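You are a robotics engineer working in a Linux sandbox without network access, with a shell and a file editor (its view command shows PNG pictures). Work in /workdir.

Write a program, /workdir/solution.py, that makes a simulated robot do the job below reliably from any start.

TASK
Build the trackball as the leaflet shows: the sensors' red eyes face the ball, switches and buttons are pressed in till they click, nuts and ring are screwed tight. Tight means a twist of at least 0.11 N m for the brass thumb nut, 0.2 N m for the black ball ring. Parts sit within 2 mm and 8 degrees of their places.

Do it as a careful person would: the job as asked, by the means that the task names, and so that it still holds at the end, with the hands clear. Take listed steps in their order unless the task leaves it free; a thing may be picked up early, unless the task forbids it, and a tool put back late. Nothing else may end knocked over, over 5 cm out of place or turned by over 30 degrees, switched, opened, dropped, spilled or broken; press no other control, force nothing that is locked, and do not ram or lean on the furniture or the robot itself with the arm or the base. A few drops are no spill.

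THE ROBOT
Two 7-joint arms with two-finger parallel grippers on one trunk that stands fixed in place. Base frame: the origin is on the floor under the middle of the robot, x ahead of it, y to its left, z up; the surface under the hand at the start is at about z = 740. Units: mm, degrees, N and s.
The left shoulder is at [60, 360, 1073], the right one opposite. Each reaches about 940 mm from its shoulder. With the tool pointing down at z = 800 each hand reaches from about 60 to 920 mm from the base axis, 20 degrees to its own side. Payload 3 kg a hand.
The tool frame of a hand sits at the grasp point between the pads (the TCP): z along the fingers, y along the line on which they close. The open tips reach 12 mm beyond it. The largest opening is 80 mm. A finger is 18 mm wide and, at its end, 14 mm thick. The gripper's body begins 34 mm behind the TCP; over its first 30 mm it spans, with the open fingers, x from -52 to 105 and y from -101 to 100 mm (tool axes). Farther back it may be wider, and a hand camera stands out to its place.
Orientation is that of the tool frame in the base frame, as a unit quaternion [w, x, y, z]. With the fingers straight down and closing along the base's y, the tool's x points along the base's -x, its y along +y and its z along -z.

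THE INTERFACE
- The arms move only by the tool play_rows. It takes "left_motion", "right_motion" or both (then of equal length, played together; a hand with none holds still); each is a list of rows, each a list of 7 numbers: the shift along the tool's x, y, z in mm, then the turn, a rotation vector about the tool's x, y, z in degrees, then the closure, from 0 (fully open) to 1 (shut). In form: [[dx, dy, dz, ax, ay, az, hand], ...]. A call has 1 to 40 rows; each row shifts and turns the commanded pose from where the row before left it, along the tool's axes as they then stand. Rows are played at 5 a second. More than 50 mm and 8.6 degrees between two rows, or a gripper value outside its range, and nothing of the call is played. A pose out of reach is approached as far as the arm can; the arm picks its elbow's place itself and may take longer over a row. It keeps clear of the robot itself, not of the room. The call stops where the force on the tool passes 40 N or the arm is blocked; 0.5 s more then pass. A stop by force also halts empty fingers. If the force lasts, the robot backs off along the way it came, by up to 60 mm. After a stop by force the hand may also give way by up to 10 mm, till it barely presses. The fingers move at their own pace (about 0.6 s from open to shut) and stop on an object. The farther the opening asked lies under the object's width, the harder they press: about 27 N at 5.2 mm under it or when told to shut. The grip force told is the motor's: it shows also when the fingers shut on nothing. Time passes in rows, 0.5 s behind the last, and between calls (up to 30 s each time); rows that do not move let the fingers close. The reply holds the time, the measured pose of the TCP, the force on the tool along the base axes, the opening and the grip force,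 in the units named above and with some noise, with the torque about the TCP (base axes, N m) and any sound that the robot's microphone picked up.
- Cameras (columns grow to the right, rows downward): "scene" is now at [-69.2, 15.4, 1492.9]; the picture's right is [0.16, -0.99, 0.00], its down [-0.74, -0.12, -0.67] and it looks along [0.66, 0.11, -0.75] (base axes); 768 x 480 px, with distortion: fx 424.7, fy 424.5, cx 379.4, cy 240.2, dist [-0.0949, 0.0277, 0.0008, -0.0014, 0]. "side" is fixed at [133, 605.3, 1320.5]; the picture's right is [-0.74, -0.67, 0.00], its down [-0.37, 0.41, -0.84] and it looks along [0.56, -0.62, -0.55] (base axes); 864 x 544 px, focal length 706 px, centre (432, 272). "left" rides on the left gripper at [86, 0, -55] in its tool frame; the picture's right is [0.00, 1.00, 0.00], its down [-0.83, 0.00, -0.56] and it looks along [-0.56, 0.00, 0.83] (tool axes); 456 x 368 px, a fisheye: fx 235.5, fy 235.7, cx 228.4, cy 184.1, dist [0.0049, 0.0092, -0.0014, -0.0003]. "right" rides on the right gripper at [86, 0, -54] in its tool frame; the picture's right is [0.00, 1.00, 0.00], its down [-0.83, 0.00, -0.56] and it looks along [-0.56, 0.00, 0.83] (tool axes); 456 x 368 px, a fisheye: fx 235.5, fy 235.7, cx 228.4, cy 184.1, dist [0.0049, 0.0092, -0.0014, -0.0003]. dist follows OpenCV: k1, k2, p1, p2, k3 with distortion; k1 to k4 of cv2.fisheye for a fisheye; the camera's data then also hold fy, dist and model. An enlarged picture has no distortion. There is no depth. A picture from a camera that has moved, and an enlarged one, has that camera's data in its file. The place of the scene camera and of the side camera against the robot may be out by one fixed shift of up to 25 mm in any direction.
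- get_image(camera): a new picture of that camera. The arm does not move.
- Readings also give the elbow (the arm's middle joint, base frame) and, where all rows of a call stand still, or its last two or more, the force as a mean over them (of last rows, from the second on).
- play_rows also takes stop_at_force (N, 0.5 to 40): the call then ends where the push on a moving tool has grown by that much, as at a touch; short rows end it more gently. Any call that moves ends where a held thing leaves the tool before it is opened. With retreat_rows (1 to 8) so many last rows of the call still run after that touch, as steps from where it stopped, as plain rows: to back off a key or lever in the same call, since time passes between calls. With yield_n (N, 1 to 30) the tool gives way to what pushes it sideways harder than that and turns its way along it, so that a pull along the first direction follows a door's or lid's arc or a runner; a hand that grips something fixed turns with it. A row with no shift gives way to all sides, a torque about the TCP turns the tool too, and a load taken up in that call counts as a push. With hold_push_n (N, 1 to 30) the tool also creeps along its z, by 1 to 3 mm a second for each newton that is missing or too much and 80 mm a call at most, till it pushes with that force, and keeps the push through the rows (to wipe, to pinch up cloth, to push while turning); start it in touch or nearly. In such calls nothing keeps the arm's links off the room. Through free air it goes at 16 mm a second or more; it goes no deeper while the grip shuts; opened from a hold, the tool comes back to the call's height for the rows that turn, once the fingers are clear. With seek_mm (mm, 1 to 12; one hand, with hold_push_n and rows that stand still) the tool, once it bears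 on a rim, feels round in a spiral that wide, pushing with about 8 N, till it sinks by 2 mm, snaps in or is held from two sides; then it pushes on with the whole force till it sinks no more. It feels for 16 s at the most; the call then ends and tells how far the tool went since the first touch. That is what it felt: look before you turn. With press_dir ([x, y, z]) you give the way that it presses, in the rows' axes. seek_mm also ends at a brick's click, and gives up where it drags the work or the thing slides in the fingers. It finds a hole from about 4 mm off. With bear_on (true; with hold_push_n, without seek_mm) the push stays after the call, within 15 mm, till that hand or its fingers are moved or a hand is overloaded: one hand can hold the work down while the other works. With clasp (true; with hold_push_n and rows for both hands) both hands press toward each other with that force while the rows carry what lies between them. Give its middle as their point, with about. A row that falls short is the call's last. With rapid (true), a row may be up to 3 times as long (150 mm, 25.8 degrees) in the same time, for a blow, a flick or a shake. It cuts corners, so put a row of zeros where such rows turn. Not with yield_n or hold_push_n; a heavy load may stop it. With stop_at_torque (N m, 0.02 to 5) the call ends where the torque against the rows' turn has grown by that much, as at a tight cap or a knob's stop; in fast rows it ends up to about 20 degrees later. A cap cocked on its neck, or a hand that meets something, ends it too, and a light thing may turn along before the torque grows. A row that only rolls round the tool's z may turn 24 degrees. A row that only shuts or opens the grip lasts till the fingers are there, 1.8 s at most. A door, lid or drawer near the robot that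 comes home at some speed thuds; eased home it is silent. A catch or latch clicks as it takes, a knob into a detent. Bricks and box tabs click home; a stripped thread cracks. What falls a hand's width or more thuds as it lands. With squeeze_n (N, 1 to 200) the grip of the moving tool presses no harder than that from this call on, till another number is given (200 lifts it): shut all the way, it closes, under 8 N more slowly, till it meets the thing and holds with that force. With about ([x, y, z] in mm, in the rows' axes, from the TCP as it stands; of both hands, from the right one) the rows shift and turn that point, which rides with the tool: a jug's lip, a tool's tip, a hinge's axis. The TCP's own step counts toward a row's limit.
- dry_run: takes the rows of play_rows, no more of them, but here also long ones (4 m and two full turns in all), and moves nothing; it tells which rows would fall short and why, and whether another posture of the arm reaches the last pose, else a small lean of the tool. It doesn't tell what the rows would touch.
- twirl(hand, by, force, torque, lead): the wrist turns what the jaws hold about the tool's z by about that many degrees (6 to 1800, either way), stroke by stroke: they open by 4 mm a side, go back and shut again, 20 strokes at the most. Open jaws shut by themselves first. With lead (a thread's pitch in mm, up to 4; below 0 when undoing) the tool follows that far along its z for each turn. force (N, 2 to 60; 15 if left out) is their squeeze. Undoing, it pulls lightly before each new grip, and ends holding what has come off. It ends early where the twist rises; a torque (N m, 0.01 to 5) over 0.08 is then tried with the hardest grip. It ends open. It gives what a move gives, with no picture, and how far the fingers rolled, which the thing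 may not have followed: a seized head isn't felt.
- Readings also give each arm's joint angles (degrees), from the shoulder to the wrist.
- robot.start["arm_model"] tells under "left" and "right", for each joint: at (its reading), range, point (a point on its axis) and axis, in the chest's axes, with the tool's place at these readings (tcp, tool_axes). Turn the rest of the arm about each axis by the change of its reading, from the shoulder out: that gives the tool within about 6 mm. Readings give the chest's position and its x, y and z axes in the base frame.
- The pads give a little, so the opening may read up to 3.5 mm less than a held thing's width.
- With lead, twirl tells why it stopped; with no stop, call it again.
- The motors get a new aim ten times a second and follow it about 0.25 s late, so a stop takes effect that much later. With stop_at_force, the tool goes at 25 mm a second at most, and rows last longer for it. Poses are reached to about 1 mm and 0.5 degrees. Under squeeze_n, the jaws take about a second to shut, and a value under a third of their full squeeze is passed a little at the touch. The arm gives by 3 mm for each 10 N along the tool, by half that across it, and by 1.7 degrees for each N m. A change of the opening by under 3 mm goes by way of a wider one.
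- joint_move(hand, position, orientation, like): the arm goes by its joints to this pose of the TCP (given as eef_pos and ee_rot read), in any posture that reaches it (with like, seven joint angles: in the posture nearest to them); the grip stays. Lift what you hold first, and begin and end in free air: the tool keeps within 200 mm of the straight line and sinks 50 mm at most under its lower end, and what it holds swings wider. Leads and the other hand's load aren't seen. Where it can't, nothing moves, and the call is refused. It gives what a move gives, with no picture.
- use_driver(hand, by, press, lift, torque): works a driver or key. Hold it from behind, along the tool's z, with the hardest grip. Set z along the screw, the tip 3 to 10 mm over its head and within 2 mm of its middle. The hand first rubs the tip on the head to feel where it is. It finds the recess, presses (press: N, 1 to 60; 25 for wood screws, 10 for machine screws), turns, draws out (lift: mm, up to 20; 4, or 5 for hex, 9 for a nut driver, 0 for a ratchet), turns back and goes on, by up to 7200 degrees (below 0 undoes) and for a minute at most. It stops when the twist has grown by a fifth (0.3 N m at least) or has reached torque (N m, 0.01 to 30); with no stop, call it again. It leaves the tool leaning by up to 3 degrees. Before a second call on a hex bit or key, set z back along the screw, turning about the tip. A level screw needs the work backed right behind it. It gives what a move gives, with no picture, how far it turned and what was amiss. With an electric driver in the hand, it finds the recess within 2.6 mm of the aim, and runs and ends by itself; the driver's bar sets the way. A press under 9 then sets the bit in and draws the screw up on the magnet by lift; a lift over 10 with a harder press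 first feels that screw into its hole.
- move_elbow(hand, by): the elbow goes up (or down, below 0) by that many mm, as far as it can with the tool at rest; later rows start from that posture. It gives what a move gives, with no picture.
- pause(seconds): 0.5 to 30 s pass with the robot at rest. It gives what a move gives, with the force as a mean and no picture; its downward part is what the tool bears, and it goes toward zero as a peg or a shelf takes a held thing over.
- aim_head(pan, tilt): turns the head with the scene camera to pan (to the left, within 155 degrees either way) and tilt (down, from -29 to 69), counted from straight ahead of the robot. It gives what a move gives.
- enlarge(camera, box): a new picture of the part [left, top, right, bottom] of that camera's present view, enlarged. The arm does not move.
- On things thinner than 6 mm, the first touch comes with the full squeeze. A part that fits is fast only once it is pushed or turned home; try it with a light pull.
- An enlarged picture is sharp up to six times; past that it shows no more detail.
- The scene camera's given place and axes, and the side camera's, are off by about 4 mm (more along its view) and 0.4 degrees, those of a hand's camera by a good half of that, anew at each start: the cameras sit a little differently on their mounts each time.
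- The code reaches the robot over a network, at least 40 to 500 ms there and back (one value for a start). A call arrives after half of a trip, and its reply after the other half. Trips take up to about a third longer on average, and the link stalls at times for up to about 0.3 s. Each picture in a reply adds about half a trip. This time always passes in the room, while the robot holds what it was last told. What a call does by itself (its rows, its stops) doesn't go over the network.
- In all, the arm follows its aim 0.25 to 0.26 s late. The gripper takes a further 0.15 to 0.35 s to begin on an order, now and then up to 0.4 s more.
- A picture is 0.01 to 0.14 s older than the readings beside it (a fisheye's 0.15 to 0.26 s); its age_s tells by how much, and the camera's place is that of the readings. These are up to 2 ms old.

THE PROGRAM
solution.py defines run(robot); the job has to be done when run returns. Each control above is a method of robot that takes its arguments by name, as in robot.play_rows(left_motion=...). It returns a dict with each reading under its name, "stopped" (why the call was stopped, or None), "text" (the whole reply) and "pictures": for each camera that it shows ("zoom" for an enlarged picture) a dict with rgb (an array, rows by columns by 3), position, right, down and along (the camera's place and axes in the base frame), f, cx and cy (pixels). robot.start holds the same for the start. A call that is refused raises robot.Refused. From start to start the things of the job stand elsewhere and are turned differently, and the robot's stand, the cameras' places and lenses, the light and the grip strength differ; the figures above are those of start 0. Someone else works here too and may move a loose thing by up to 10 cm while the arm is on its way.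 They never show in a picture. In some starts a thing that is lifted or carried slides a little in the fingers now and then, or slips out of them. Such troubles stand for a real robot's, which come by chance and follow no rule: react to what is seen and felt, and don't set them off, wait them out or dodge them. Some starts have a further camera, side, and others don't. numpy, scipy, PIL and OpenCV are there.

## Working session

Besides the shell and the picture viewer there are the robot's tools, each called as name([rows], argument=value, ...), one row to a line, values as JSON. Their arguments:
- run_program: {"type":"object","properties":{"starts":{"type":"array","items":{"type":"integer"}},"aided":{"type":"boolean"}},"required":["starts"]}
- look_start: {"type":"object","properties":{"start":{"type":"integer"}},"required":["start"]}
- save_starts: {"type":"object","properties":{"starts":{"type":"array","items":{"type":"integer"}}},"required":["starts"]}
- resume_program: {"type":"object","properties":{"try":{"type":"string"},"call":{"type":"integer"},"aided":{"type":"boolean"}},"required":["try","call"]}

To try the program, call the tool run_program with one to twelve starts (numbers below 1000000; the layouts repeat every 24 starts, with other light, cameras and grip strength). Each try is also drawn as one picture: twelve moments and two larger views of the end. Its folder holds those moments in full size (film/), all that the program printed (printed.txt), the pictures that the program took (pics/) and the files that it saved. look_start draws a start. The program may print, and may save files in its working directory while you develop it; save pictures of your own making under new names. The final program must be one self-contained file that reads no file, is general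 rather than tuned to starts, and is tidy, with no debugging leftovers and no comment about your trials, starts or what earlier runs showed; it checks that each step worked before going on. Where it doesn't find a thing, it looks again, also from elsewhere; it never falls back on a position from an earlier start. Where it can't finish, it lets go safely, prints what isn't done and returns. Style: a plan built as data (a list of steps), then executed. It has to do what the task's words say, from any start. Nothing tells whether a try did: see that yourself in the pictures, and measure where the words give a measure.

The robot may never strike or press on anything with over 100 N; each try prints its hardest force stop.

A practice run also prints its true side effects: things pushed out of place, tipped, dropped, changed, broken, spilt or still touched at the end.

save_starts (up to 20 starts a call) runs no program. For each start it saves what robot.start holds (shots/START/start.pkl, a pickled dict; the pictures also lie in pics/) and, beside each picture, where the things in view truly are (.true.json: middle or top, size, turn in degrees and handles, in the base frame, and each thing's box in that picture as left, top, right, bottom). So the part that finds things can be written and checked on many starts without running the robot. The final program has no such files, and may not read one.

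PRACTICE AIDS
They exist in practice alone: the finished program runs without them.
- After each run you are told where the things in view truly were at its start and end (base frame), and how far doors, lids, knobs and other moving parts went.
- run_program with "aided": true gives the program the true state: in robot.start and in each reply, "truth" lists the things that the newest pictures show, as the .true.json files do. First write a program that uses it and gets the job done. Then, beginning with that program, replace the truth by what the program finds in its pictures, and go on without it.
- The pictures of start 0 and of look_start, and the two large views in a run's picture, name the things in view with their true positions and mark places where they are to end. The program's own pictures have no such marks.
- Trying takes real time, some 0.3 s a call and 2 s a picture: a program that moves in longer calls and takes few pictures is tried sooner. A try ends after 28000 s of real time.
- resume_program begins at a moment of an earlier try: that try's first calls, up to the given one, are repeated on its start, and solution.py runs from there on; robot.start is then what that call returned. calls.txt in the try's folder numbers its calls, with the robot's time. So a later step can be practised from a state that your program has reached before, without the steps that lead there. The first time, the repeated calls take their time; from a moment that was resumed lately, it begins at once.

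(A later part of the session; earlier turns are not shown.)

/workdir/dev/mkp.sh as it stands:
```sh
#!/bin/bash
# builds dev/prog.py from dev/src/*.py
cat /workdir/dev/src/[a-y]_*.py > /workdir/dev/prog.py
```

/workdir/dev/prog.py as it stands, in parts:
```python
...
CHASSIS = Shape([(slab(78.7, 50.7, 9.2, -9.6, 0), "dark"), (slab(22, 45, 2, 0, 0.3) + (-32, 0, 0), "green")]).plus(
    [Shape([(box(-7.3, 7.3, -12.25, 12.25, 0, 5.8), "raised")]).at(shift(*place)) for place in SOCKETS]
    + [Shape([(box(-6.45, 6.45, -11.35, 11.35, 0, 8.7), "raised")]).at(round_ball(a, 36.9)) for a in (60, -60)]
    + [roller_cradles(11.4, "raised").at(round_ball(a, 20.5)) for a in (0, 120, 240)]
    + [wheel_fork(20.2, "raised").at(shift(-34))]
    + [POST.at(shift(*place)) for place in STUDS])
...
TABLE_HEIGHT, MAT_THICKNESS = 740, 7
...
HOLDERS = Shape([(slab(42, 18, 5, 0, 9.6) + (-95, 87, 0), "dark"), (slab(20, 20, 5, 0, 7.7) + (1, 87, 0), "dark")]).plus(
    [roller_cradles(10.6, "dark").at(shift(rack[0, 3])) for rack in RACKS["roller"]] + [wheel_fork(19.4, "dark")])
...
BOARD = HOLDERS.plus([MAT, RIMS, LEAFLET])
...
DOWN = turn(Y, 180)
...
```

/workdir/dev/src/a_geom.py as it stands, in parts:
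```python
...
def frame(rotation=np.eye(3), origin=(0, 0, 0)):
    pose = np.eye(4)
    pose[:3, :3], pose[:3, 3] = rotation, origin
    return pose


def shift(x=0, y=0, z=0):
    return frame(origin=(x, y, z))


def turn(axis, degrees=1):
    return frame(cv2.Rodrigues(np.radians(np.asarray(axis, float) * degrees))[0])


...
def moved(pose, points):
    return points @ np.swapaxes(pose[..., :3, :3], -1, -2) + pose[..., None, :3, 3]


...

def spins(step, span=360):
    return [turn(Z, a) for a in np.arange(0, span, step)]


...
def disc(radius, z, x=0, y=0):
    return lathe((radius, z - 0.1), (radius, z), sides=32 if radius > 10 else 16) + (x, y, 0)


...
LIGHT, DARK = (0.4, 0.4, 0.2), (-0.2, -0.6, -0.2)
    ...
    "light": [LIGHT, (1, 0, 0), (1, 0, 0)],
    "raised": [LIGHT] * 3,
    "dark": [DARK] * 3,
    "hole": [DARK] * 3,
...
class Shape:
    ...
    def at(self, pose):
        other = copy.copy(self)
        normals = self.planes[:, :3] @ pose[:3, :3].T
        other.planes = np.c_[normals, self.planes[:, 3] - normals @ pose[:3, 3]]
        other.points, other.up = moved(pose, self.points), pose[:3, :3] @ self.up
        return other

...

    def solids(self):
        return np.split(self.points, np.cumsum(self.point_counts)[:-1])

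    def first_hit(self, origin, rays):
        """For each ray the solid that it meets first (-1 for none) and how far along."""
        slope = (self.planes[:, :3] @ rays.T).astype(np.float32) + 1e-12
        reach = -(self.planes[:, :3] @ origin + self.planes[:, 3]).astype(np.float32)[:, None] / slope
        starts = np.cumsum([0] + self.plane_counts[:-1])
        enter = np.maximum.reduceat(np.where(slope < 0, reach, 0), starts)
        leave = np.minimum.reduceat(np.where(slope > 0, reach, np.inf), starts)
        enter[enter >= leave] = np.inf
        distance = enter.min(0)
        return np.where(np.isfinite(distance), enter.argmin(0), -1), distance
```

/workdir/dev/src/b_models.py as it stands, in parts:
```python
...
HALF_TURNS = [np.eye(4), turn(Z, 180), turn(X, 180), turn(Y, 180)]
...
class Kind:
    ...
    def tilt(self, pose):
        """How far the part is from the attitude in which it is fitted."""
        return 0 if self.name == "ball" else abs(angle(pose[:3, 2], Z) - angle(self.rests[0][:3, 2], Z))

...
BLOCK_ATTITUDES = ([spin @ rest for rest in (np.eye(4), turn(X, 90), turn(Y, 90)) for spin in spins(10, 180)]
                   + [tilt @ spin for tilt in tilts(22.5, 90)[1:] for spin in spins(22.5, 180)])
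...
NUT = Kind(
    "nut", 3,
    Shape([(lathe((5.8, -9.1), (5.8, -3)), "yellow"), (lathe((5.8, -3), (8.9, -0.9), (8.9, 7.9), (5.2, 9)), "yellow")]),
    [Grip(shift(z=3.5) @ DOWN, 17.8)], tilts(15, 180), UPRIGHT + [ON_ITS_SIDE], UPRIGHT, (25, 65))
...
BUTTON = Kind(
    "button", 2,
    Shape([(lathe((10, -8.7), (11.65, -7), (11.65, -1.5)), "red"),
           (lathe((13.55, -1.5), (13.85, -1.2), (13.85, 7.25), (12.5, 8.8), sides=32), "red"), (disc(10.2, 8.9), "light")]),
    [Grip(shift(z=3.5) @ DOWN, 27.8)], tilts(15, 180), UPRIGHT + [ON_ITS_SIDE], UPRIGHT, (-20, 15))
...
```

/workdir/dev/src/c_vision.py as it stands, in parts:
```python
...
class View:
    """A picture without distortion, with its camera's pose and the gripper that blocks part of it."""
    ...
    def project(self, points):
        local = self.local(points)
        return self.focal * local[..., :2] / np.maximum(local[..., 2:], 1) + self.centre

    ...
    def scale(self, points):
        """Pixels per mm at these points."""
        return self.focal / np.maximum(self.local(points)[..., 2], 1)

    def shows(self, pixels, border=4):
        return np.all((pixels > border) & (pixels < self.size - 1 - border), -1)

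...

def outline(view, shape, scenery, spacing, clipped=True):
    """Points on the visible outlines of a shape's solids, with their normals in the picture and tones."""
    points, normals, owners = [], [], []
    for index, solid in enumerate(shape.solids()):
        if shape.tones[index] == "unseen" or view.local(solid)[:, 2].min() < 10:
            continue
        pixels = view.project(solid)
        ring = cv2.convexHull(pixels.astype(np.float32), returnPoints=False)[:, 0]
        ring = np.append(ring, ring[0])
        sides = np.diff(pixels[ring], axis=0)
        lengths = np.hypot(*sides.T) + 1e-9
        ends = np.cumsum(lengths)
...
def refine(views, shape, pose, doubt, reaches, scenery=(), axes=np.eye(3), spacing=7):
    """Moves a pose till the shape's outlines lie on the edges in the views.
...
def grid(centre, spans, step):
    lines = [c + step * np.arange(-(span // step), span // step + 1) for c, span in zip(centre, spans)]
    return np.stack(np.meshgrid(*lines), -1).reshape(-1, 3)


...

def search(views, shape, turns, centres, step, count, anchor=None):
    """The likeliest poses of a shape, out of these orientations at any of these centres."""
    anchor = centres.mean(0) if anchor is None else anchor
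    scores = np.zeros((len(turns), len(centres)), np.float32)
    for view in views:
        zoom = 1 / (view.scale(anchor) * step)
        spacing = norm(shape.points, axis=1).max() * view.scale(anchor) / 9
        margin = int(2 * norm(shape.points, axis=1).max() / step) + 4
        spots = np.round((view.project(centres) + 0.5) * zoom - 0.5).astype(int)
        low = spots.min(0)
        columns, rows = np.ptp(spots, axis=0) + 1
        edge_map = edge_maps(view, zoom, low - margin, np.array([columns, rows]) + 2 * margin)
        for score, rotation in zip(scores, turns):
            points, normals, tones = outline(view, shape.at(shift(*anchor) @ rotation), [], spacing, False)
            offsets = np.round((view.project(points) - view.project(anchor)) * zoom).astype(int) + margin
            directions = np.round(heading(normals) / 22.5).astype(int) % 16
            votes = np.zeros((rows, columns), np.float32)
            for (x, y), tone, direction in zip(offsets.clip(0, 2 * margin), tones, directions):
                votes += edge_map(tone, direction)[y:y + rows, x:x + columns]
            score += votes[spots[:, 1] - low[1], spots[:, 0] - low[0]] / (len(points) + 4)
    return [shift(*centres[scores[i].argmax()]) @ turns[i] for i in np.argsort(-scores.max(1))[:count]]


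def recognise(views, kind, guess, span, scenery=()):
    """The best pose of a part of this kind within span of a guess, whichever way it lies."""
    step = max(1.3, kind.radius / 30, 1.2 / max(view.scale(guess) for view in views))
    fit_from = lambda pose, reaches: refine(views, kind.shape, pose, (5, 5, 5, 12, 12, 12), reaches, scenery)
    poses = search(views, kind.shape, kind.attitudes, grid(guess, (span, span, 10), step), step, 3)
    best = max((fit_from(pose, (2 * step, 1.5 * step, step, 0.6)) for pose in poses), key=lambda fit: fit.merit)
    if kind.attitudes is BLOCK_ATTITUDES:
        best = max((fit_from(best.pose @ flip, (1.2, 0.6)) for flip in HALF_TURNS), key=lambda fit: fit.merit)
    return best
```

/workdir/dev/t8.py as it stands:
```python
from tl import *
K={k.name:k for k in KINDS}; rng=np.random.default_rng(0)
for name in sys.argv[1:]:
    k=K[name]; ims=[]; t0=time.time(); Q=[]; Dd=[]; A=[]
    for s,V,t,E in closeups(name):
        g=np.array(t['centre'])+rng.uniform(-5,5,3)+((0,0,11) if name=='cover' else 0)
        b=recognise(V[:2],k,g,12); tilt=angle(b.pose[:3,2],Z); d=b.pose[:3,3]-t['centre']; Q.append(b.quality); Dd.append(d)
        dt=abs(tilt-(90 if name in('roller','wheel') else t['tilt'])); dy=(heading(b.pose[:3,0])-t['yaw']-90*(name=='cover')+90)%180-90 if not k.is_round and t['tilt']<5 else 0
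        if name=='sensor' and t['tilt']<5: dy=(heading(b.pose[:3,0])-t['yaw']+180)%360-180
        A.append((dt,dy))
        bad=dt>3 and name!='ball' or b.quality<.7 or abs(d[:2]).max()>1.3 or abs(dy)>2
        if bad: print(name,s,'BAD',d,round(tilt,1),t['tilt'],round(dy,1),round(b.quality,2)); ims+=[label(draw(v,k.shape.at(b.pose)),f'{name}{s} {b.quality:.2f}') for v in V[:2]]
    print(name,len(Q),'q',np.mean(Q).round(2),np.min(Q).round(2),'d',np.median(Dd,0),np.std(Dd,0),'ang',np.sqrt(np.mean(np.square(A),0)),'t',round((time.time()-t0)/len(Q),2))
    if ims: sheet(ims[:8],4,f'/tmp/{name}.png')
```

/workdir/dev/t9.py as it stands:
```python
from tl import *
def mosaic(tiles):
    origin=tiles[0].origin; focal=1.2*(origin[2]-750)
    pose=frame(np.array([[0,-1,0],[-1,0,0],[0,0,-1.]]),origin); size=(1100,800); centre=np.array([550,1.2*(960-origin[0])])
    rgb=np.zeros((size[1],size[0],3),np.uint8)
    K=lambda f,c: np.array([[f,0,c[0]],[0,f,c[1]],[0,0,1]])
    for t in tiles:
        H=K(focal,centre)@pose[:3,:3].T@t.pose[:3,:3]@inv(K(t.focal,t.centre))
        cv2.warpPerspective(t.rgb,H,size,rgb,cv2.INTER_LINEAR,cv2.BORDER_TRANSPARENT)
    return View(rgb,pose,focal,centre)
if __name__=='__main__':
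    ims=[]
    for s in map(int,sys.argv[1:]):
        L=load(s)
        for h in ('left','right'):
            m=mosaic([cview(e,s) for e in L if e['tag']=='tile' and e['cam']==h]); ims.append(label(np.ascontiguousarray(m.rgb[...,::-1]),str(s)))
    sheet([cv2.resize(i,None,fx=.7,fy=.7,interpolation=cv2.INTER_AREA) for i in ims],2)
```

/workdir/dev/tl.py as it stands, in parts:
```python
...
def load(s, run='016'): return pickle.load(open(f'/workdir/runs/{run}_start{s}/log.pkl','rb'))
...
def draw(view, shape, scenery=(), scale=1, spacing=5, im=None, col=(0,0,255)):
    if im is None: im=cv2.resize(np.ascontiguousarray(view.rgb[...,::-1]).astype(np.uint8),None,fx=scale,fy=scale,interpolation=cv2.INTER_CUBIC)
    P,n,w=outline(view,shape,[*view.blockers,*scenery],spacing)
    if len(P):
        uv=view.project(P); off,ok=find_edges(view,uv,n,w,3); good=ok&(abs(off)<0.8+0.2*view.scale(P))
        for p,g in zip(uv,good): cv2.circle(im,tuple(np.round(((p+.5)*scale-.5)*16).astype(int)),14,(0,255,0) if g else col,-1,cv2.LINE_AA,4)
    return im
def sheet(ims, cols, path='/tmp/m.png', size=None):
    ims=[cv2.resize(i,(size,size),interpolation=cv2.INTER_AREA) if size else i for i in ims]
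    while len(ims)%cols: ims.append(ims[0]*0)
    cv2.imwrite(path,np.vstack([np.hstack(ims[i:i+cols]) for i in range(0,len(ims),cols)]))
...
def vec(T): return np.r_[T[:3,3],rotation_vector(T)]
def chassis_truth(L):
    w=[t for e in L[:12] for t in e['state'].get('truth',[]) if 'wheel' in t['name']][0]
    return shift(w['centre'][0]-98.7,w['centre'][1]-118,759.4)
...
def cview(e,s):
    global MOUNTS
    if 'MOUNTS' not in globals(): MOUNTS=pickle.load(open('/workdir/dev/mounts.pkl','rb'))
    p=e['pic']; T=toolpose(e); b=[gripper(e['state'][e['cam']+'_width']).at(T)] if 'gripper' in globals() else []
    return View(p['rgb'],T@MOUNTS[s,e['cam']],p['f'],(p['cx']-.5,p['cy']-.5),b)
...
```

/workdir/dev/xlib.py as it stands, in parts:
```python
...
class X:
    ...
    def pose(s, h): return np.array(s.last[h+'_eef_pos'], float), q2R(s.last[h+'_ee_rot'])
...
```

View /tmp/m.png

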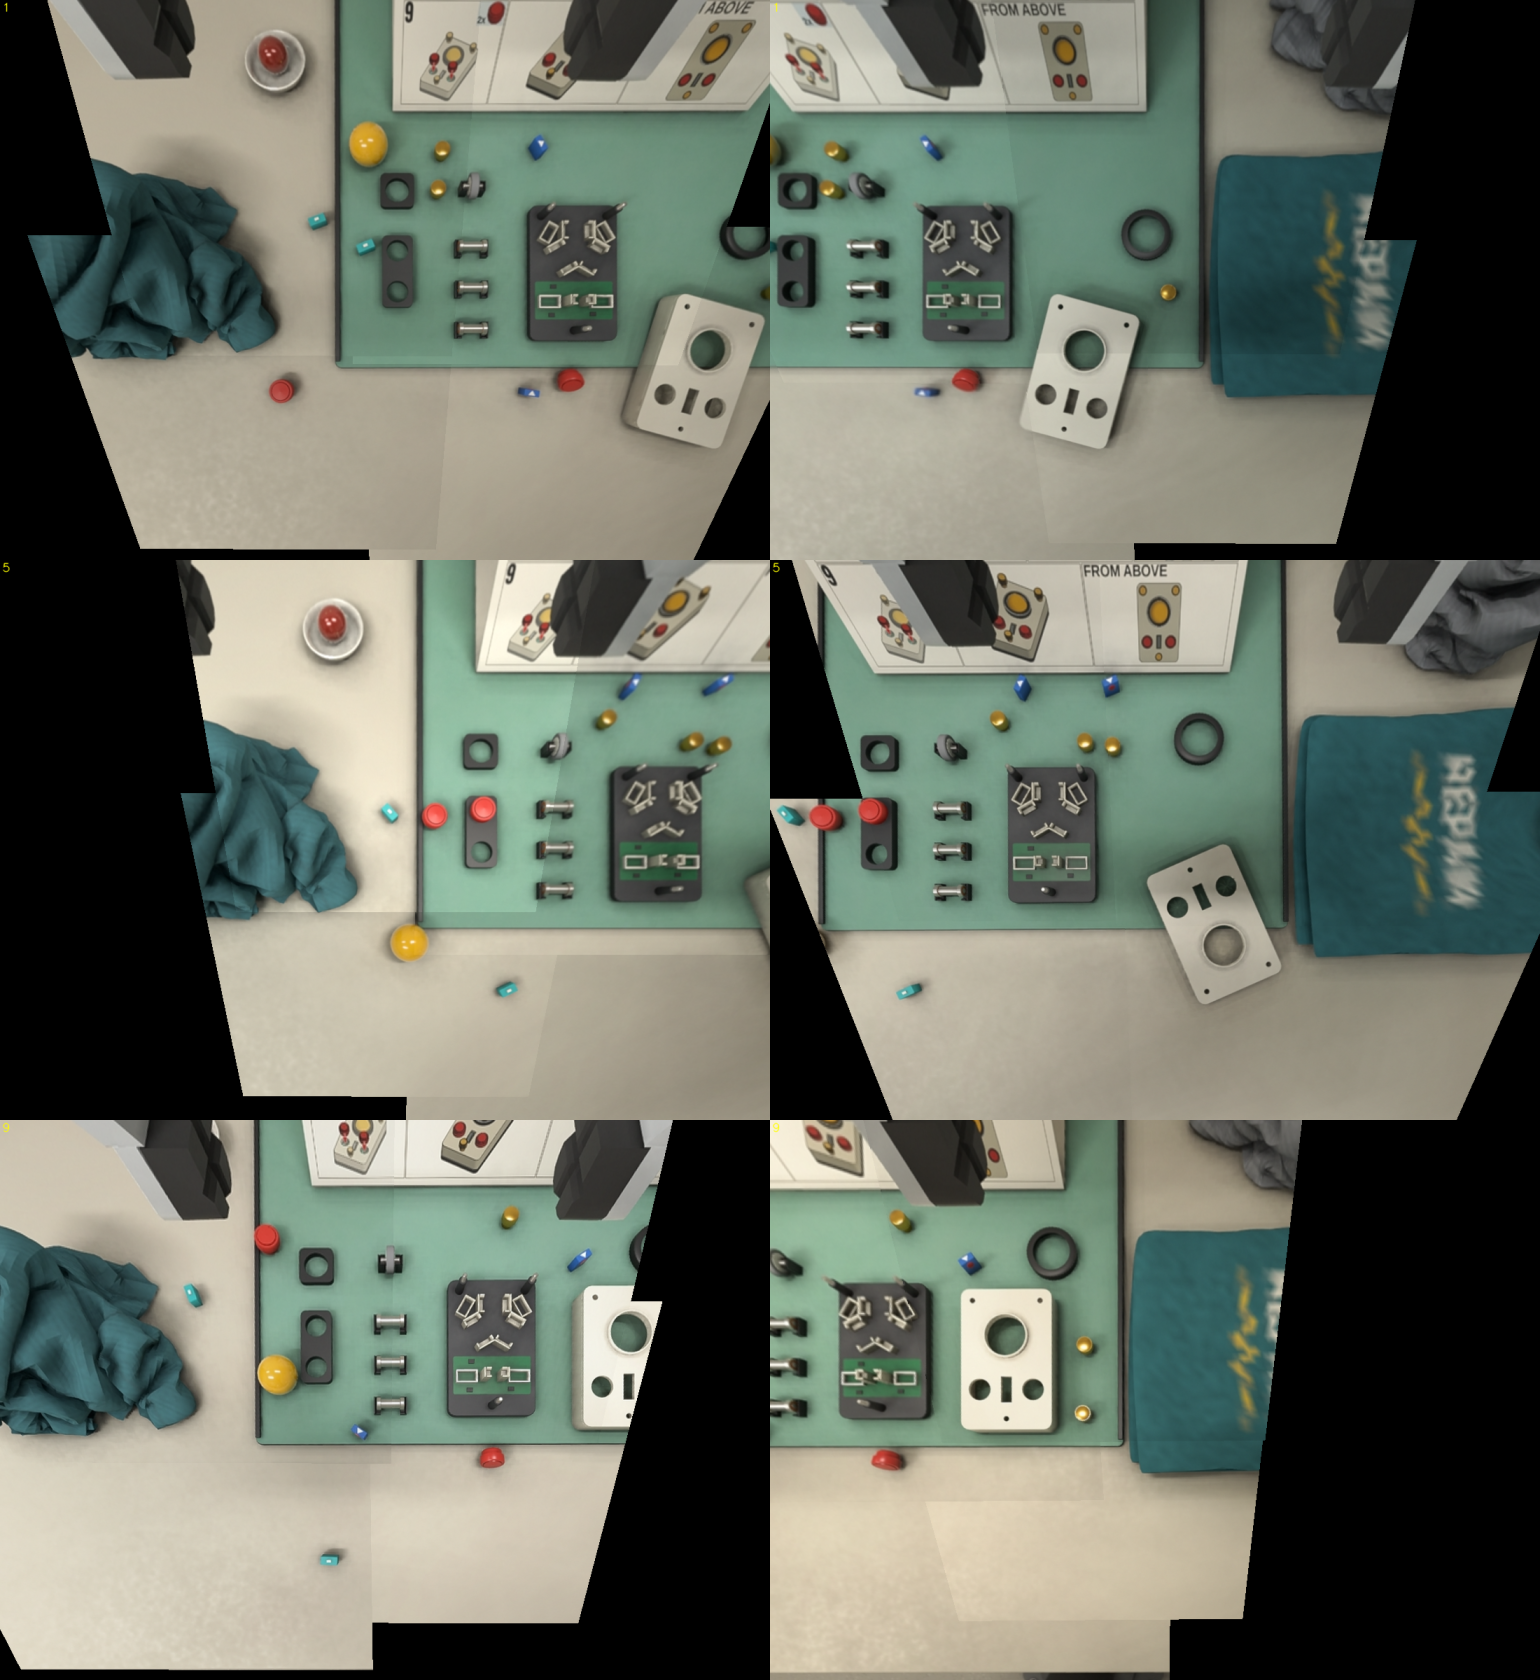

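```bash
cd /workdir/dev; python - <<'E'
import re
p='src/a_geom.py'; s=open(p).read()
s=s.replace('''    "raised": [LIGHT] * 3,
''','''    "groove": [LIGHT, (1, 0, 0), (1, 0, 0)],
    "raised": [LIGHT] * 3,
''')
open(p,'w').write(s)
p='src/b_models.py'; s=open(p).read()
s=s.replace('(disc(10.2, 8.9), "light")','(disc(10.2, 8.9), "groove")')
open(p,'w').write(s)
p='src/c_vision.py'; s=open(p).read()
s=s.replace('''[], spacing, False)
''','''[], spacing, False)
            points, normals, tones = (a[tones != "groove"] for a in (points, normals, tones))
''')
s=s.replace('''    if kind.attitudes is BLOCK_ATTITUDES:
        best = max((fit_from(best.pose @ flip, (1.2, 0.6)) for flip in HALF_TURNS), key=lambda fit: fit.merit)
''','''    if kind.attitudes is BLOCK_ATTITUDES:
        best = max((fit_from(best.pose @ flip, (1.2, 0.6)) for flip in HALF_TURNS), key=lambda fit: fit.merit)
    elif kind in (NUT, BUTTON):
        best = max(best, fit_from(best.pose @ turn(X, 180), (2.5, 2, 1.2, 0.6)), key=lambda fit: fit.merit)
''')
open(p,'w').write(s)
E
./mkp.sh; python t8.py button nut; cat e9.py; cat e7.py e8.py
```

```text
button 11 BAD [-1.2  -0.59  3.64] 150.3 0 0 0.69
button 24 q 0.95 0.69 d [ 0.02  0.24 -0.1 ] [0.41 0.35 0.87] ang [30.69  0.  ] t 0.68
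nut 36 q 0.96 0.91 d [-0.05  0.18 -0.23] [0.18 0.21 0.28] ang [0.38 0.  ] t 0.4
def full(r): print('   >>', r['stopped'], '||', ' | '.join(x for x in r['text'].split('\n') if not x.startswith(('left_', 'right_', 'chest', 'head', 'truth'))))
def run(robot):
    x = Z(robot); B = np.array([632.2, 17.8, 759.4]); Rb = Rz(1)
    x.mv('right', [480, -380, 1050], [0])
    h = 'left'; top = 25.5
    x.mv(h, [566, 180, 900], [0])
    x.pick(h, [566, 180, 756], 0, 11.5, 32, 'nut2')
    T = B+Rb@[66, 38, top+9]
    x.mv(h, T+[0, 0, 80], [50])
    x.insert(h, T, 50, 11.5, 'nut2', force=5, over=0)
    p = x.cmd[h][0].copy()
    for j in range(9):
        x.fingers(h, 0, squeeze_n=15)
        r = x.call('play_rows', left_motion=[[0, 0, 0, 0, 0, 22.5, 1]]*12, stop_at_torque=0.06); x.show(h, f'stroke{j}', r)
        if r['stopped']:
            x.sync(h); break
        x.cmd[h][1][0] -= 270
        x.fingers(h, 26)
        r = x.call('play_rows', left_motion=[[0, 0, 0, 0, 0, -22.5, 1-26/80]]*12+[[0, 0, .6, 0, 0, 0, 1-26/80]]); x.cmd[h][1][0] += 270; x.cmd[h][0][2] -= .6
    x.fingers(h, 26); x.mv(h, x.cmd[h][0], [50]); x.fingers(h, 0, squeeze_n=200)
    for j in range(14):
        r = x.mv(h, x.cmd[h][0], [x.cmd[h][1][0]-4], astep=2, still=1); t1 = r['left_torque']
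        r = x.call('pause', seconds=1.0); x.show(h, f'tq{j} {t1}', r)
        if abs(r['left_torque'][2]) > 0.17: break
    x.leave(h, 30, T, 'nut2')
    x.fingers(h, 60, squeeze_n=200)
    x.mv(h, [792, 195, 860], [0])
    x.pick(h, [792, 195, 769], 0, 6, 64, 'ball')
    C = B+Rb@[26, 0, 0]
    x.insert(h, C+[0, 0, 36], 0, 6, 'ball', force=5, over=4)
    x.leave(h, 52, C+[0, 0, 30], 'ball')
    x.save()
def run(robot):
    x = Z(robot); h = 'right'
    top = 25.5
    for i, (P, uv) in enumerate([([593, -210, 756], (-67, 0)), ([741, -11, 756], (66, -38))]):
        x.pick(h, P, 0, 11.5, 32, f'nut{i}')
        T = B+[*uv, top+9]
        x.insert(h, T, 0, 11.5, f'nut{i}', force=5, over=0)
        if i == 0:
            for j in range(5):
                r = x.call('twirl', hand=h, by=360, force=15, torque=0.14, lead=1.0); x.show(h, 'twirl', r); x.sync(h)
                x.snap(h, T, 50, 'tw')
                if 'twist' in r['text'] and j > 1 and r['stopped']: break
        else:
            r = x.call('twirl', hand=h, by=1800, force=15, torque=0.14, lead=1.0); x.show(h, 'twirl', r); x.sync(h)
        x.grip[h] = 1-x.last[h+'_width']/80
        x.leave(h, 30, T, f'nut{i}')
    x.save()
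def full(r): print('   >>', r['stopped'], '||', ' | '.join(x for x in r['text'].split('\n') if not x.startswith(('left_', 'right_', 'chest', 'head', 'truth'))), '|| keys', [k for k in r if not k.startswith(('left_', 'right_'))])
def run(robot):
    x = Z(robot); h = 'right'
    top = 25.5
    x.grip[h] = 1-28/80
    T = B+[66, -38, top+9]
    for j in range(3):
        r = x.call('twirl', hand=h, by=1800, force=15, torque=0.14, lead=0.8); x.show(h, 'twirl', r); full(r); x.sync(h)
        if r['stopped'] or 'twist' in r['text']: break
    x.grip[h] = 1-x.last[h+'_width']/80
    x.leave(h, 30, T, 'nut1')
    T = B+[-68, -1, top+10]
    x.mv(h, T+[0, 0, 60], [0]); x.mv(h, T+[0, 0, 11.5], [0], step=10, stop_at_force=8)
    for j in range(2):
        r = x.call('twirl', hand=h, by=720, force=15, torque=0.14, lead=0.8); x.show(h, 'twirl', r); full(r); x.sync(h)
        if r['stopped'] or 'twist' in r['text']: break
    x.grip[h] = 1-x.last[h+'_width']/80
    x.leave(h, 30, T, 'nut0')
    x.save()
```

```bash
cd /workdir/dev; cat > t10.py <<'E'
from t9 import *
out={}
def truths(L):
    seen=[]
    for e in L[:22]:
        for t in e['state'].get('truth',[]):
            if not any(u['name']==t['name'] and norm(np.array(u['centre'])-t['centre'])<15 for u in seen): seen.append(t)
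    return seen
if __name__=='__main__':
  for s in range(12):
    L=load(s); T=truths(L); C=chassis_truth(L)[:3,3]
    if s==0: print({t['name']:t['size'] for t in T})
    for h in ('left','right'):
        m=mosaic([cview(e,s) for e in L if e['tag']=='tile' and e['cam']==h])
        pts=grid(C+(40,0,-12),(140,270,0),10); uv=m.project(pts); uv=uv[m.shows(uv)].astype(int); c=m.rgb[uv[:,1],uv[:,0]]; c=c[c.sum(1)>0]
        mat=np.median(c,0); im=m.rgb*(np.array([105,160,135])/mat).astype(np.float32); hsv=cv2.cvtColor(im,cv2.COLOR_RGB2HSV)
        out.setdefault('matraw',[]).append(mat[None])
        for t in T:
            u=m.project(np.array(t['centre'],float))
            if not m.shows(u,20) or m.rgb[int(u[1]),int(u[0])].sum()==0 or t['centre'][0]>900: continue
            r=int(min(min(t['size'][:2])*.45,40)); x,y=u.round().astype(int); p=hsv[max(y-r,0):y+r+1,max(x-r,0):x+r+1].reshape(-1,3); p=p[p[:,2]>0]
            p[:,0]=(p[:,0]+60)%360-60
            out.setdefault(t['name'],[]).append(np.median(p,0)[None])
        pts=grid(np.array([400,C[1],740]),(30,200,0),10); uv=m.project(pts); uv=uv[m.shows(uv)].astype(int); c=hsv[uv[:,1],uv[:,0]]; out.setdefault('table',[]).append(np.median(c[c[:,2]>0],0)[None])
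        pts=grid(C+(40,0,-12),(140,270,0),10); uv=m.project(pts); uv=uv[m.shows(uv)].astype(int); c=hsv[uv[:,1],uv[:,0]]; c=c[(c[:,2]>100)&(abs(c[:,0]-150)<30)]; out.setdefault('mat',[]).append(np.percentile(c,[3,97],axis=0))
  for k,v in out.items():
    v=np.vstack(v); print(k.ljust(26),len(v),*np.percentile(v,[0,10,50,90,100],axis=0).T)
E
python t10.py
```

```text
{'steel roller': [32.0, 14.0, 14.0], 'blue sensor': [18.0, 8.0, 21.0], 'grey scroll wheel': [22.0, 28.0, 28.0], 'trackball cover': [102.0, 158.0, 29.0], 'yellow ball': [44.0, 44.0, 44.0], 'teal click switch': [20.0, 10.0, 17.0], 'brass thumb nut': [18.0, 18.0, 18.0], 'black ball ring': [58.0, 58.0, 10.0], 'red button': [28.0, 28.0, 18.0]}
matraw                     24 [ 76.   87.   99.  123.1 136. ] [ 99.  108.9 132.  154.7 181. ] [ 81.    91.   114.   139.25 161.  ]
steel roller               66 [126.46 133.44 139.62 145.89 149.75] [0.13 0.13 0.15 0.17 0.23] [117.63 124.99 137.33 165.24 184.07]
blue sensor                43 [-15.62  42.62 212.49 214.79 220.97] [0.36 0.43 0.65 0.75 0.78] [ 67.5   99.8  153.33 198.03 222.27]
grey scroll wheel          22 [137.91 141.94 152.08 163.18 165.83] [0.14 0.14 0.15 0.16 0.18] [ 88.74  93.84 134.3  147.6  160.  ]
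trackball cover            18 [115.01 121.94 126.8  136.99 147.84] [0.11 0.11 0.12 0.14 0.17] [174.41 183.39 206.38 237.61 242.22]
yellow ball                18 [50.23 50.44 51.04 52.94 55.57] [0.72 0.73 0.77 0.78 0.79] [174.49 180.76 202.52 223.65 227.96]
teal click switch          40 [172.03 173.59 175.37 176.42 177.14] [0.45 0.5  0.63 0.73 0.76] [101.11 135.18 182.42 200.09 224.  ]
brass thumb nut            63 [48.83 51.27 61.51 70.99 77.39] [0.39 0.58 0.64 0.69 0.72] [ 91.99  97.76 143.37 173.31 197.93]
black ball ring            15 [153.66 153.79 154.63 155.73 156.1 ] [0.34 0.34 0.35 0.35 0.36] [ 88.89  93.01 103.78 112.51 118.21]
red button                 38 [4.4  4.73 5.42 6.37 7.48] [0.38 0.57 0.66 0.71 0.74] [139.35 157.27 176.2  215.45 228.85]
table                      24 [103.82 108.17 111.04 117.87 121.39] [0.11 0.11 0.13 0.13 0.14] [167.23 183.14 197.96 214.62 227.78]
mat                        48 [121.75 125.13 150.32 156.21 157.6 ] [0.11 0.11 0.3  0.38 0.42] [105.91 107.91 148.46 232.8  263.19]
```

View /tmp/button.png

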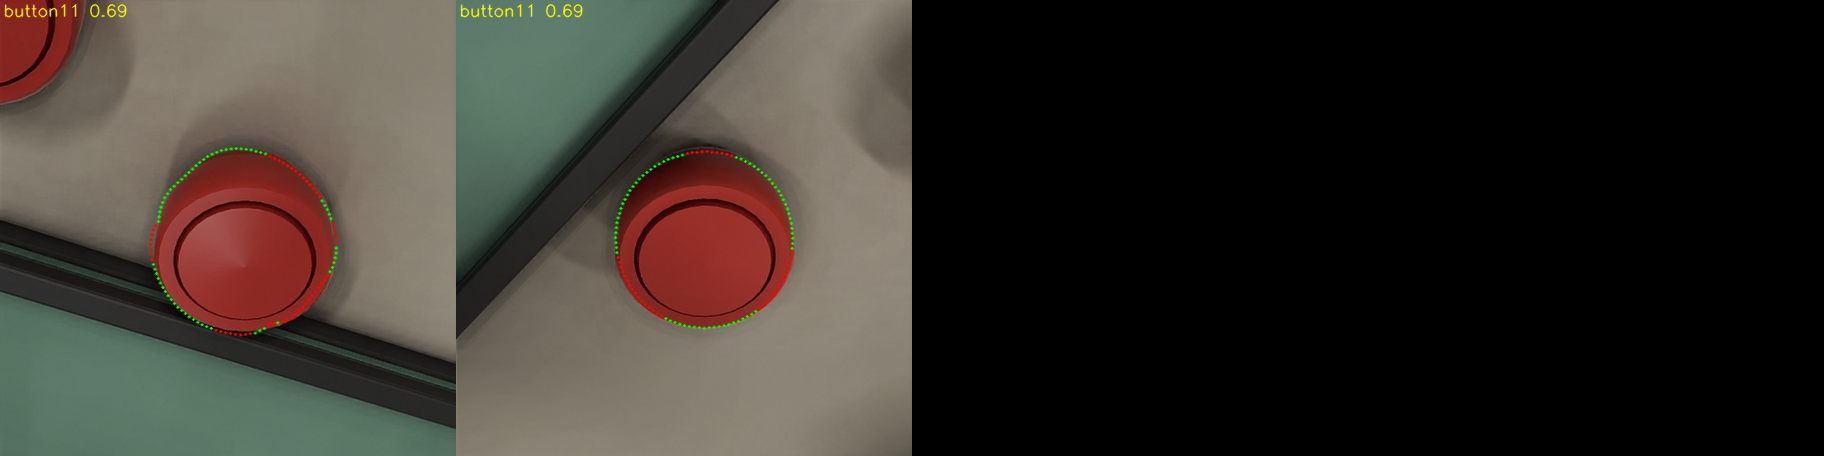

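```bash
cd /workdir/dev; tail -22 src/c_vision.py; sed -i 's/\[105,160,135\]/[122,160,146]/' t10.py; python t10.py
```

```text
            points, normals, tones = outline(view, shape.at(shift(*anchor) @ rotation), [], spacing, False)
            points, normals, tones = (a[tones != "groove"] for a in (points, normals, tones))
            offsets = np.round((view.project(points) - view.project(anchor)) * zoom).astype(int) + margin
            directions = np.round(heading(normals) / 22.5).astype(int) % 16
            votes = np.zeros((rows, columns), np.float32)
            for (x, y), tone, direction in zip(offsets.clip(0, 2 * margin), tones, directions):
                votes += edge_map(tone, direction)[y:y + rows, x:x + columns]
            score += votes[spots[:, 1] - low[1], spots[:, 0] - low[0]] / (len(points) + 4)
    return [shift(*centres[scores[i].argmax()]) @ turns[i] for i in np.argsort(-scores.max(1))[:count]]


def recognise(views, kind, guess, span, scenery=()):
    """The best pose of a part of this kind within span of a guess, whichever way it lies."""
    step = max(1.3, kind.radius / 30, 1.2 / max(view.scale(guess) for view in views))
    fit_from = lambda pose, reaches: refine(views, kind.shape, pose, (5, 5, 5, 12, 12, 12), reaches, scenery)
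    poses = search(views, kind.shape, kind.attitudes, grid(guess, (span, span, 10), step), step, 3)
    best = max((fit_from(pose, (2 * step, 1.5 * step, step, 0.6)) for pose in poses), key=lambda fit: fit.merit)
    if kind.attitudes is BLOCK_ATTITUDES:
        best = max((fit_from(best.pose @ flip, (1.2, 0.6)) for flip in HALF_TURNS), key=lambda fit: fit.merit)
    elif kind in (NUT, BUTTON):
        best = max(best, fit_from(best.pose @ turn(X, 180), (2.5, 2, 1.2, 0.6)), key=lambda fit: fit.merit)
    return best
{'steel roller': [32.0, 14.0, 14.0], 'blue sensor': [18.0, 8.0, 21.0], 'grey scroll wheel': [22.0, 28.0, 28.0], 'trackball cover': [102.0, 158.0, 29.0], 'yellow ball': [44.0, 44.0, 44.0], 'teal click switch': [20.0, 10.0, 17.0], 'brass thumb nut': [18.0, 18.0, 18.0], 'black ball ring': [58.0, 58.0, 10.0], 'red button': [28.0, 28.0, 18.0]}
matraw                     24 [ 76.   87.   99.  123.1 136. ] [ 99.  108.9 132.  154.7 181. ] [ 81.    91.   114.   139.25 161.  ]
steel roller               66 [ 53.44  68.32 108.99 142.17 153.94] [0.03 0.04 0.06 0.07 0.1 ] [117.63 124.99 137.33 167.79 184.07]
blue sensor                43 [-19.52  -3.42 218.69 221.8  222.77] [0.41 0.46 0.62 0.73 0.77] [ 77.87 109.44 165.83 214.16 240.38]
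grey scroll wheel          22 [105.99 109.58 178.04 226.09 238.69] [0.04 0.05 0.05 0.06 0.07] [ 88.74  95.02 137.35 152.77 165.91]
trackball cover            18 [ 27.68  28.03  39.64  75.68 150.53] [0.03 0.05 0.06 0.08 0.09] [180.9  188.42 211.74 240.05 248.56]
yellow ball                18 [40.92 41.   41.88 43.49 45.39] [0.74 0.75 0.78 0.8  0.8 ] [202.74 210.02 235.31 259.86 264.87]
teal click switch          40 [179.51 181.82 183.04 184.88 187.81] [0.38 0.44 0.57 0.69 0.73] [101.11 136.56 187.8  207.68 230.99]
brass thumb nut            63 [39.15 40.41 45.17 56.73 64.24] [0.4  0.58 0.64 0.7  0.73] [ 92.85 101.28 163.9  193.22 229.98]
black ball ring            15 [159.34 159.61 161.22 162.7  163.2 ] [0.24 0.24 0.24 0.25 0.26] [ 88.89  93.01 103.78 112.51 118.21]
red button                 38 [-1.4   1.34  2.45  3.37  3.98] [0.43 0.6  0.68 0.73 0.75] [161.91 182.71 204.73 250.34 265.9 ]
table                      24 [26.72 29.46 36.29 43.31 57.05] [0.07 0.07 0.09 0.1  0.1 ] [170.4  191.15 207.13 224.52 238.3 ]
mat                        48 [141.57 147.32 157.25 163.69 172.9 ] [0.02 0.21 0.24 0.28 0.33] [105.37 107.06 148.5  199.51 247.27]
```

```bash
cd /workdir/dev; python - <<'E'
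p='src/c_vision.py'; s=open(p).read()
s=s.replace('''    elif kind in (NUT, BUTTON):
        best = max(best, fit_from(best.pose @ turn(X, 180), (2.5, 2, 1.2, 0.6)), key=lambda fit: fit.merit)
''','')
s=s.replace('''step), step, 3)
''','''step), step)
    poses = poses[:3] + [pose for pose in poses[3:] if kind.tilt(pose) < 35][:1] + [
        pose for pose in poses[3:] if 35 < kind.tilt(pose) < 100][:1]
''')
s=s.replace('def search(views, shape, turns, centres, step, count, anchor=None):','def search(views, shape, turns, centres, step, anchor=None):')
s=s.replace('''"""The likeliest poses of a shape, out of these orientations at any of these centres."""''','''"""For each of these orientations of a shape its likeliest centre, as poses, the best first."""''')
s=s.replace('np.argsort(-scores.max(1))[:count]]','np.argsort(-scores.max(1))]')
open(p,'w').write(s)
E
./mkp.sh; for i in 0 1 2; do sed "s/default_rng(0)/default_rng($i)/" t8.py > /tmp/t8x.py; PYTHONPATH=. python /tmp/t8x.py button; done; python t8.py nut switch sensor
```

```text
nut 36 q 0.96 0.9 d [-0.07  0.18 -0.22] [0.2  0.21 0.3 ] ang [0.36 0.  ] t 0.68
switch 24 q 0.95 0.87 d [-0.03  0.07  0.06] [0.28 0.28 0.49] ang [0.51 0.43] t 1.29
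sensor 24 q 0.95 0.86 d [0.18 0.06 0.37] [0.3  0.29 0.4 ] ang [0.51 0.38] t 1.45Traceback (most recent call last):
  File "/tmp/t8x.py", line 1, in <module>
    from tl import *
  File "/workdir/dev/tl.py", line 2, in <module>
    from prog import *
  File "/workdir/dev/prog.py", line 12, in <module>
    import cv2
ModuleNotFoundError: No module named 'cv2'
Traceback (most recent call last):
  File "/tmp/t8x.py", line 1, in <module>
    from tl import *
  File "/workdir/dev/tl.py", line 2, in <module>
    from prog import *
  File "/workdir/dev/prog.py", line 12, in <module>
    import cv2
ModuleNotFoundError: No module named 'cv2'
Traceback (most recent call last):
  File "/tmp/t8x.py", line 1, in <module>
    from tl import *
  File "/workdir/dev/tl.py", line 2, in <module>
    from prog import *
  File "/workdir/dev/prog.py", line 12, in <module>
    import cv2
ModuleNotFoundError: No module named 'cv2'
```

```bash
cd /workdir/dev; for i in 0 1 2; do sed "s/default_rng(0)/default_rng($i)/" t8.py > t8x.py; python t8x.py button; done
```

```text
button 24 q 0.96 0.88 d [ 0.02  0.24 -0.11] [0.34 0.32 0.46] ang [0.53 0.  ] t 1.03
button 24 q 0.96 0.89 d [ 0.02  0.23 -0.09] [0.34 0.32 0.45] ang [0.46 0.  ] t 1.01
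button 24 q 0.96 0.88 d [ 0.02  0.22 -0.12] [0.34 0.32 0.45] ang [0.53 0.  ] t 0.9
```

```bash
cd /workdir; df -h . | tail -1; du -sh runs; ls runs/016_start1/pics | head -12; head -12 runs/016_start1/calls.txt; python - <<'E'
import pickle
s=pickle.load(open('shots/0/start.pkl','rb')); print(s.keys()); print({k:v for k,v in s['pictures']['left'].items() if k!='rgb'}); print(s['text'][:1500]); print(s['arm_model']['left'])
E
```

```text
/dev/vda        252G  2.8G   79G   4% /
1.3G	runs
000_left.json
000_left.png
000_right.json
000_right.png
000_scene.json
000_scene.png
000_side.json
000_side.png
005_scene.json
005_scene.png
006_zoom.json
006_zoom.png
1 1.6 s play_rows
2 3.4 s play_rows
3 5.0 s aim_head
4 5.4 s get_image
5 5.9 s enlarge
6 6.4 s enlarge
7 6.9 s enlarge
8 7.4 s enlarge
9 7.9 s get_image
10 8.4 s enlarge
11 9.1 s enlarge
12 9.7 s enlarge
dict_keys(['stopped', 'text', 'time', 'left_eef_pos', 'left_ee_rot', 'left_force', 'left_torque', 'left_width', 'left_grasp_force', 'left_joint angles', 'left_elbow', 'right_eef_pos', 'right_ee_rot', 'right_force', 'right_torque', 'right_width', 'right_grasp_force', 'right_joint angles', 'right_elbow', 'chest position', 'chest axes', 'head pan, tilt', 'pictures', 'arm_model'])
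{'position': array([ 535.1,  303.7, 1099. ]), 'right': array([-7.e-04,  1.e+00,  7.e-04]), 'down': array([8.267e-01, 2.000e-04, 5.627e-01]), 'along': array([ 0.5627,  0.001 , -0.8267]), 'f': 235.5, 'cx': 228.4, 'cy': 184.1, 'fy': 235.7, 'dist': array([ 0.0049,  0.0092, -0.0014, -0.0003]), 'model': 'fisheye', 'age_s': 0.218}
time: 0.0
left_eef_pos: [620.5, 303.6, 1044.8]
left_ee_rot: [0.0, 0.0, 1.0, 0.0]
left_force: [-1.0, 0.5, -0.8]
left_torque: [-0.02, -0.05, 0.01]
left_width: 79.9
left_grasp_force: 0.1
left_joint angles: [5.8, 4.1, -0.1, 117.4, 0.0, 58.5, 5.7]
left_elbow: [163.3, 351.8, 1382.6]
right_eef_pos: [649.7, -164.6, 1061.4]
right_ee_rot: [0.0, 0.0, 1.0, 0.0]
right_force: [0.0, 0.1, 0.3]
right_torque: [0.03, 0.02, -0.04]
right_width: 79.9
right_grasp_force: 0.1
right_joint angles: [14.5, 13.1, 4.2, 102.8, -1.0, 64.1, 19.0]
right_elbow: [204.2, -315.5, 1361.3]
chest position: [0.1, -0.1, 1073.1]
chest axes: [[1.0, 0.0, 0.0], [0.0, 1.0, 0.0], [0.0, 0.0, 1.0]]
head pan, tilt: [9.2, 48.2]
{'at': [5.8, 4.12, -0.05, 117.4, 0.0, 58.48, 5.74], 'range': [[-164.0, 164.0], [-99.0, 99.0], [-164.0, 164.0], [6.0, 174.0], [-164.0, 164.0], [-33.0, 179.0], [-209.0, 119.0]], 'point': [[60.0, 360.0, 0.0], [60.0, 360.0, 0.0], [82.6, 357.7, 315.2], [164.5, 349.5, 309.3], [533.1, 312.4, 178.8], [533.1, 312.4, 178.8], [620.6, 303.6, 71.8]], 'axis': [[0.0, 0.0, -1.0], [0.1011, 0.9949, 0.0], [-0.0715, 0.0073, -0.9974], [0.1001, 0.995, 0.0001], [-0.8481, 0.0853, 0.5229], [0.1001, 0.995, 0.0], [0.0001, 0.0, 1.0]], 'slides': [False, False, False, False, False, False, False], 'tcp': [620.6, 303.6, -28.2], 'tool_axes': [[-1.0, 0.0, 0.0001], [0.0, 1.0, 0.0], [-0.0001, 0.0, -1.0]]}
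```

```bash
cd /workdir/dev; python - <<'E'
p='src/a_geom.py'; s=open(p).read()
s=s.replace('''    def solids(self):
        return np.split(self.points, np.cumsum(self.point_counts)[:-1])
''','''    def solids(self):
        """The corner points and the planes of each solid."""
        return zip(np.split(self.points, np.cumsum(self.point_counts)[:-1]),
                   np.split(self.planes, np.cumsum(self.plane_counts)[:-1]))

    def skin(self, spacing):
        """Points spread over the surface."""
        found = [self.points]
        for points, planes in self.solids():
            lines = [np.linspace(a, b, int((b - a) / spacing) + 2) for a, b in zip(points.min(0), points.max(0))]
            cloud = np.stack(np.meshgrid(*lines), -1).reshape(-1, 3)
            outside = (cloud @ planes[:, :3].T + planes[:, 3]).max(1)
            found.append(cloud[(outside < 0.1) & (outside > -0.6 * spacing)])
        return np.vstack(found)
''')
s=s.replace('''def spins(step, span=360):''','''def wrap(degrees):
    return (degrees + 180) % 360 - 180


def spins(step, span=360):''')
open(p,'w').write(s)

p='src/c_vision.py'; s=open(p).read()
s=s.replace('for index, solid in enumerate(shape.solids()):','for index, (solid, _) in enumerate(shape.solids()):')
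s=s.replace('''def search(views, shape, turns, centres, step, anchor=None):
    """For each of these orientations of a shape its likeliest centre, as poses, the best first."""
    anchor = centres.mean(0) if anchor is None else anchor
    scores = np.zeros((len(turns), len(centres)), np.float32)
    for view in views:
        zoom = 1 / (view.scale(anchor) * step)
        spacing = norm(shape.points, axis=1).max() * view.scale(anchor) / 9
        margin = int(2 * norm(shape.points, axis=1).max() / step) + 4
''','''def search(views, shape, turns, centres, step, overhead=False):
    """For each of these orientations of a shape its likeliest centre, as poses, the best first."""
    radius, anchor = norm(shape.points, axis=1).max(), centres.mean(0)
    scores = np.zeros((len(turns), len(centres)), np.float32)
    for view in views:
        if overhead:
            anchor[:2] = view.origin[:2]
        zoom = 1 / (view.scale(anchor) * step)
        spacing = min(radius / 9, 2 * step) * view.scale(anchor)
        margin = int(2 * radius / step) + 4
''')
s=s.replace('''

def outline(view,''','''
    def matrix(self):
        """From directions in the base frame to homogeneous pixels."""
        return np.vstack([np.c_[self.focal * np.eye(2), self.centre], Z]) @ self.pose[:3, :3].T

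    def silhouette(self, shapes, grown=0):
        """The pixels that these shapes cover, grown by some pixels."""
        mask = np.zeros(self.rgb.shape[:2], np.uint8)
        for shape in shapes:
            for points, _ in shape.solids():
                cv2.fillConvexPoly(mask, cv2.convexHull(self.project(points).astype(np.int32)), 1)
        return cv2.dilate(mask, np.ones((2 * grown + 1,) * 2)) > 0


def mosaic(tiles):
    """Joins pictures taken from one place into one that looks straight down. Returns it and its valid pixels."""
    origin, zoom = tiles[0].origin, 1.2
    rgb, valid = np.zeros((840, 1100, 3), np.float32), np.zeros((840, 1100), bool)
    layout = (frame((turn(Z, 90) @ DOWN)[:3, :3], origin), zoom * (origin[2] - TABLE_HEIGHT),
              (550, zoom * (980 - origin[0])), tiles[0].blockers)
    blank = View(rgb, *layout)
    for tile in tiles:
        layers = np.dstack([tile.rgb, ~tile.silhouette(tile.blockers, 8)]).astype(np.float32)
        layers = cv2.warpPerspective(layers, blank.matrix() @ inv(tile.matrix()), blank.size)
        shown = layers[..., 3] > 0.99
        shared = shown & valid
        gain = np.median((rgb[shared] + 1) / (layers[shared][:, :3] + 1)) if shared.any() else 1
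        rgb[shown & ~valid] = gain * layers[shown & ~valid][:, :3]
        valid |= shown
    rgb[~valid] = np.median(rgb[valid], axis=0)
    return View(rgb, *layout), valid


def blobs(mask, radius):
    """The pixels at which a mask has spots of about this radius, each with a score of up to 1."""
    inner, outer = (cv2.GaussianBlur(mask.astype(np.float32), (0, 0), k * radius) for k in (0.45, 1.3))
    score = (inner - 1.6 * outer) / 0.5
    peaks = (score > 0.2) & (score == cv2.dilate(score, np.ones((int(radius) | 1,) * 2)))
    return np.argwhere(peaks)[:, ::-1], score[peaks]


def outline(view,''')
open(p,'w').write(s)
E
cat > t11.py <<'E'
from t10 import truths
from tl import *
def mosaics(s):
    L=load(s); return [mosaic([cview(e,s) for e in L if e['tag']=='tile' and e['cam']==h]) for h in ('left','right')],L
if __name__=='__main__':
  ims=[]
  for s in range(12):
    M,L=mosaics(s); V=[m[0] for m in M]; C=chassis_truth(L); t0=time.time()
    p=search(V,HOLDERS,[turn(Z,a) for a in range(-45,46,3)],grid((720,100,747),(250,400,0),4),4,True)[0]
    f=refine(V,BOARD,p,(10,10,.3,.1,.1,3),(8,6,4,2,1.5)); t1=time.time()
    p=search(V,CHASSIS,spins(5),moved(f.pose,grid((-60,-118,12.4),(200,250,0),4)),4,True)[0]
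    g=refine(V,CHASSIS,p,(10,10,.3,.1,.1,3),(8,6,4,2,1.5))
    print(s,vec(inv(C@shift(98.7,118,-12.4))@f.pose),round(f.quality,2),vec(inv(C)@g.pose),round(g.quality,2),round(t1-t0,1),round(time.time()-t1,1))
    if s in (5,9): ims+=[draw(v,CHASSIS.at(g.pose),im=draw(v,BOARD.at(f.pose))) for v in V]
  sheet([cv2.resize(i,None,fx=.8,fy=.8,interpolation=cv2.INTER_AREA) for i in ims],2)
E
sed -i 's/np.ascontiguousarray(view.rgb\[...,::-1\]).astype/np.ascontiguousarray(view.rgb[...,::-1]).clip(0,255).astype/' tl.py
sed -i 's/^from t9 import \*/from tl import */' t10.py; ./mkp.sh; python t11.py
```

```text
0 [ 1.58  1.03 -0.02 -0.   -0.   -0.01] 0.52 [ 0.99  1.26 -0.04  0.    0.   -0.02] 0.65 0.6 2.4
1 [ 0.44 -0.34 -0.08 -0.01 -0.02  0.06] 0.55 [-0.03 -0.07 -0.23  0.    0.    0.03] 0.76 0.7 1.7
2 [ 0.46  1.06 -0.1  -0.01 -0.02  0.13] 0.51 [ 0.66  0.85 -0.23  0.   -0.    0.06] 0.7 1.1 1.6
3 [ 0.06 -0.61 -0.08 -0.01 -0.01 -0.07] 0.55 [-0.58 -0.46 -0.22 -0.    0.01 -0.01] 0.76 0.7 1.7
4 [-1.48  0.63  0.    0.    0.    0.14] 0.57 [-1.51  0.12 -0.02 -0.    0.   -0.03] 0.86 0.6 2.0
5 [-2.07  2.47  0.05  0.01  0.01  0.33] 0.39 [-1.85  1.37  0.18  0.   -0.    0.11] 0.66 1.0 1.9
6 [-0.5   1.22  0.05  0.    0.    0.29] 0.46 [-0.46  1.14  0.2   0.    0.   -0.12] 0.83 0.6 2.0
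7 [ 0.12 -0.1  -0.02 -0.   -0.    0.02] 0.48 [-0.17  0.89  0.14  0.   -0.    0.08] 0.74 0.6 1.6
8 [-0.52 -0.22  0.05  0.01  0.01 -0.01] 0.59 [-1.25 -0.27  0.2  -0.   -0.   -0.13] 0.86 0.8 1.7
9 [ 0.7  -0.47  0.01  0.   -0.   -0.02] 0.39 [ 0.55  0.41  0.09 -0.    0.    0.18] 0.43 0.6 2.3
10 [ 0.92 -0.61 -0.02 -0.   -0.   -0.09] 0.51 [ 0.14  0.01  0.05 -0.   -0.01 -0.08] 0.62 0.6 1.7
11 [-0.28  0.52 -0.06 -0.01 -0.01  0.13] 0.5 [-0.29  0.49 -0.14 -0.   -0.   -0.4 ] 0.68 0.8 1.7
```

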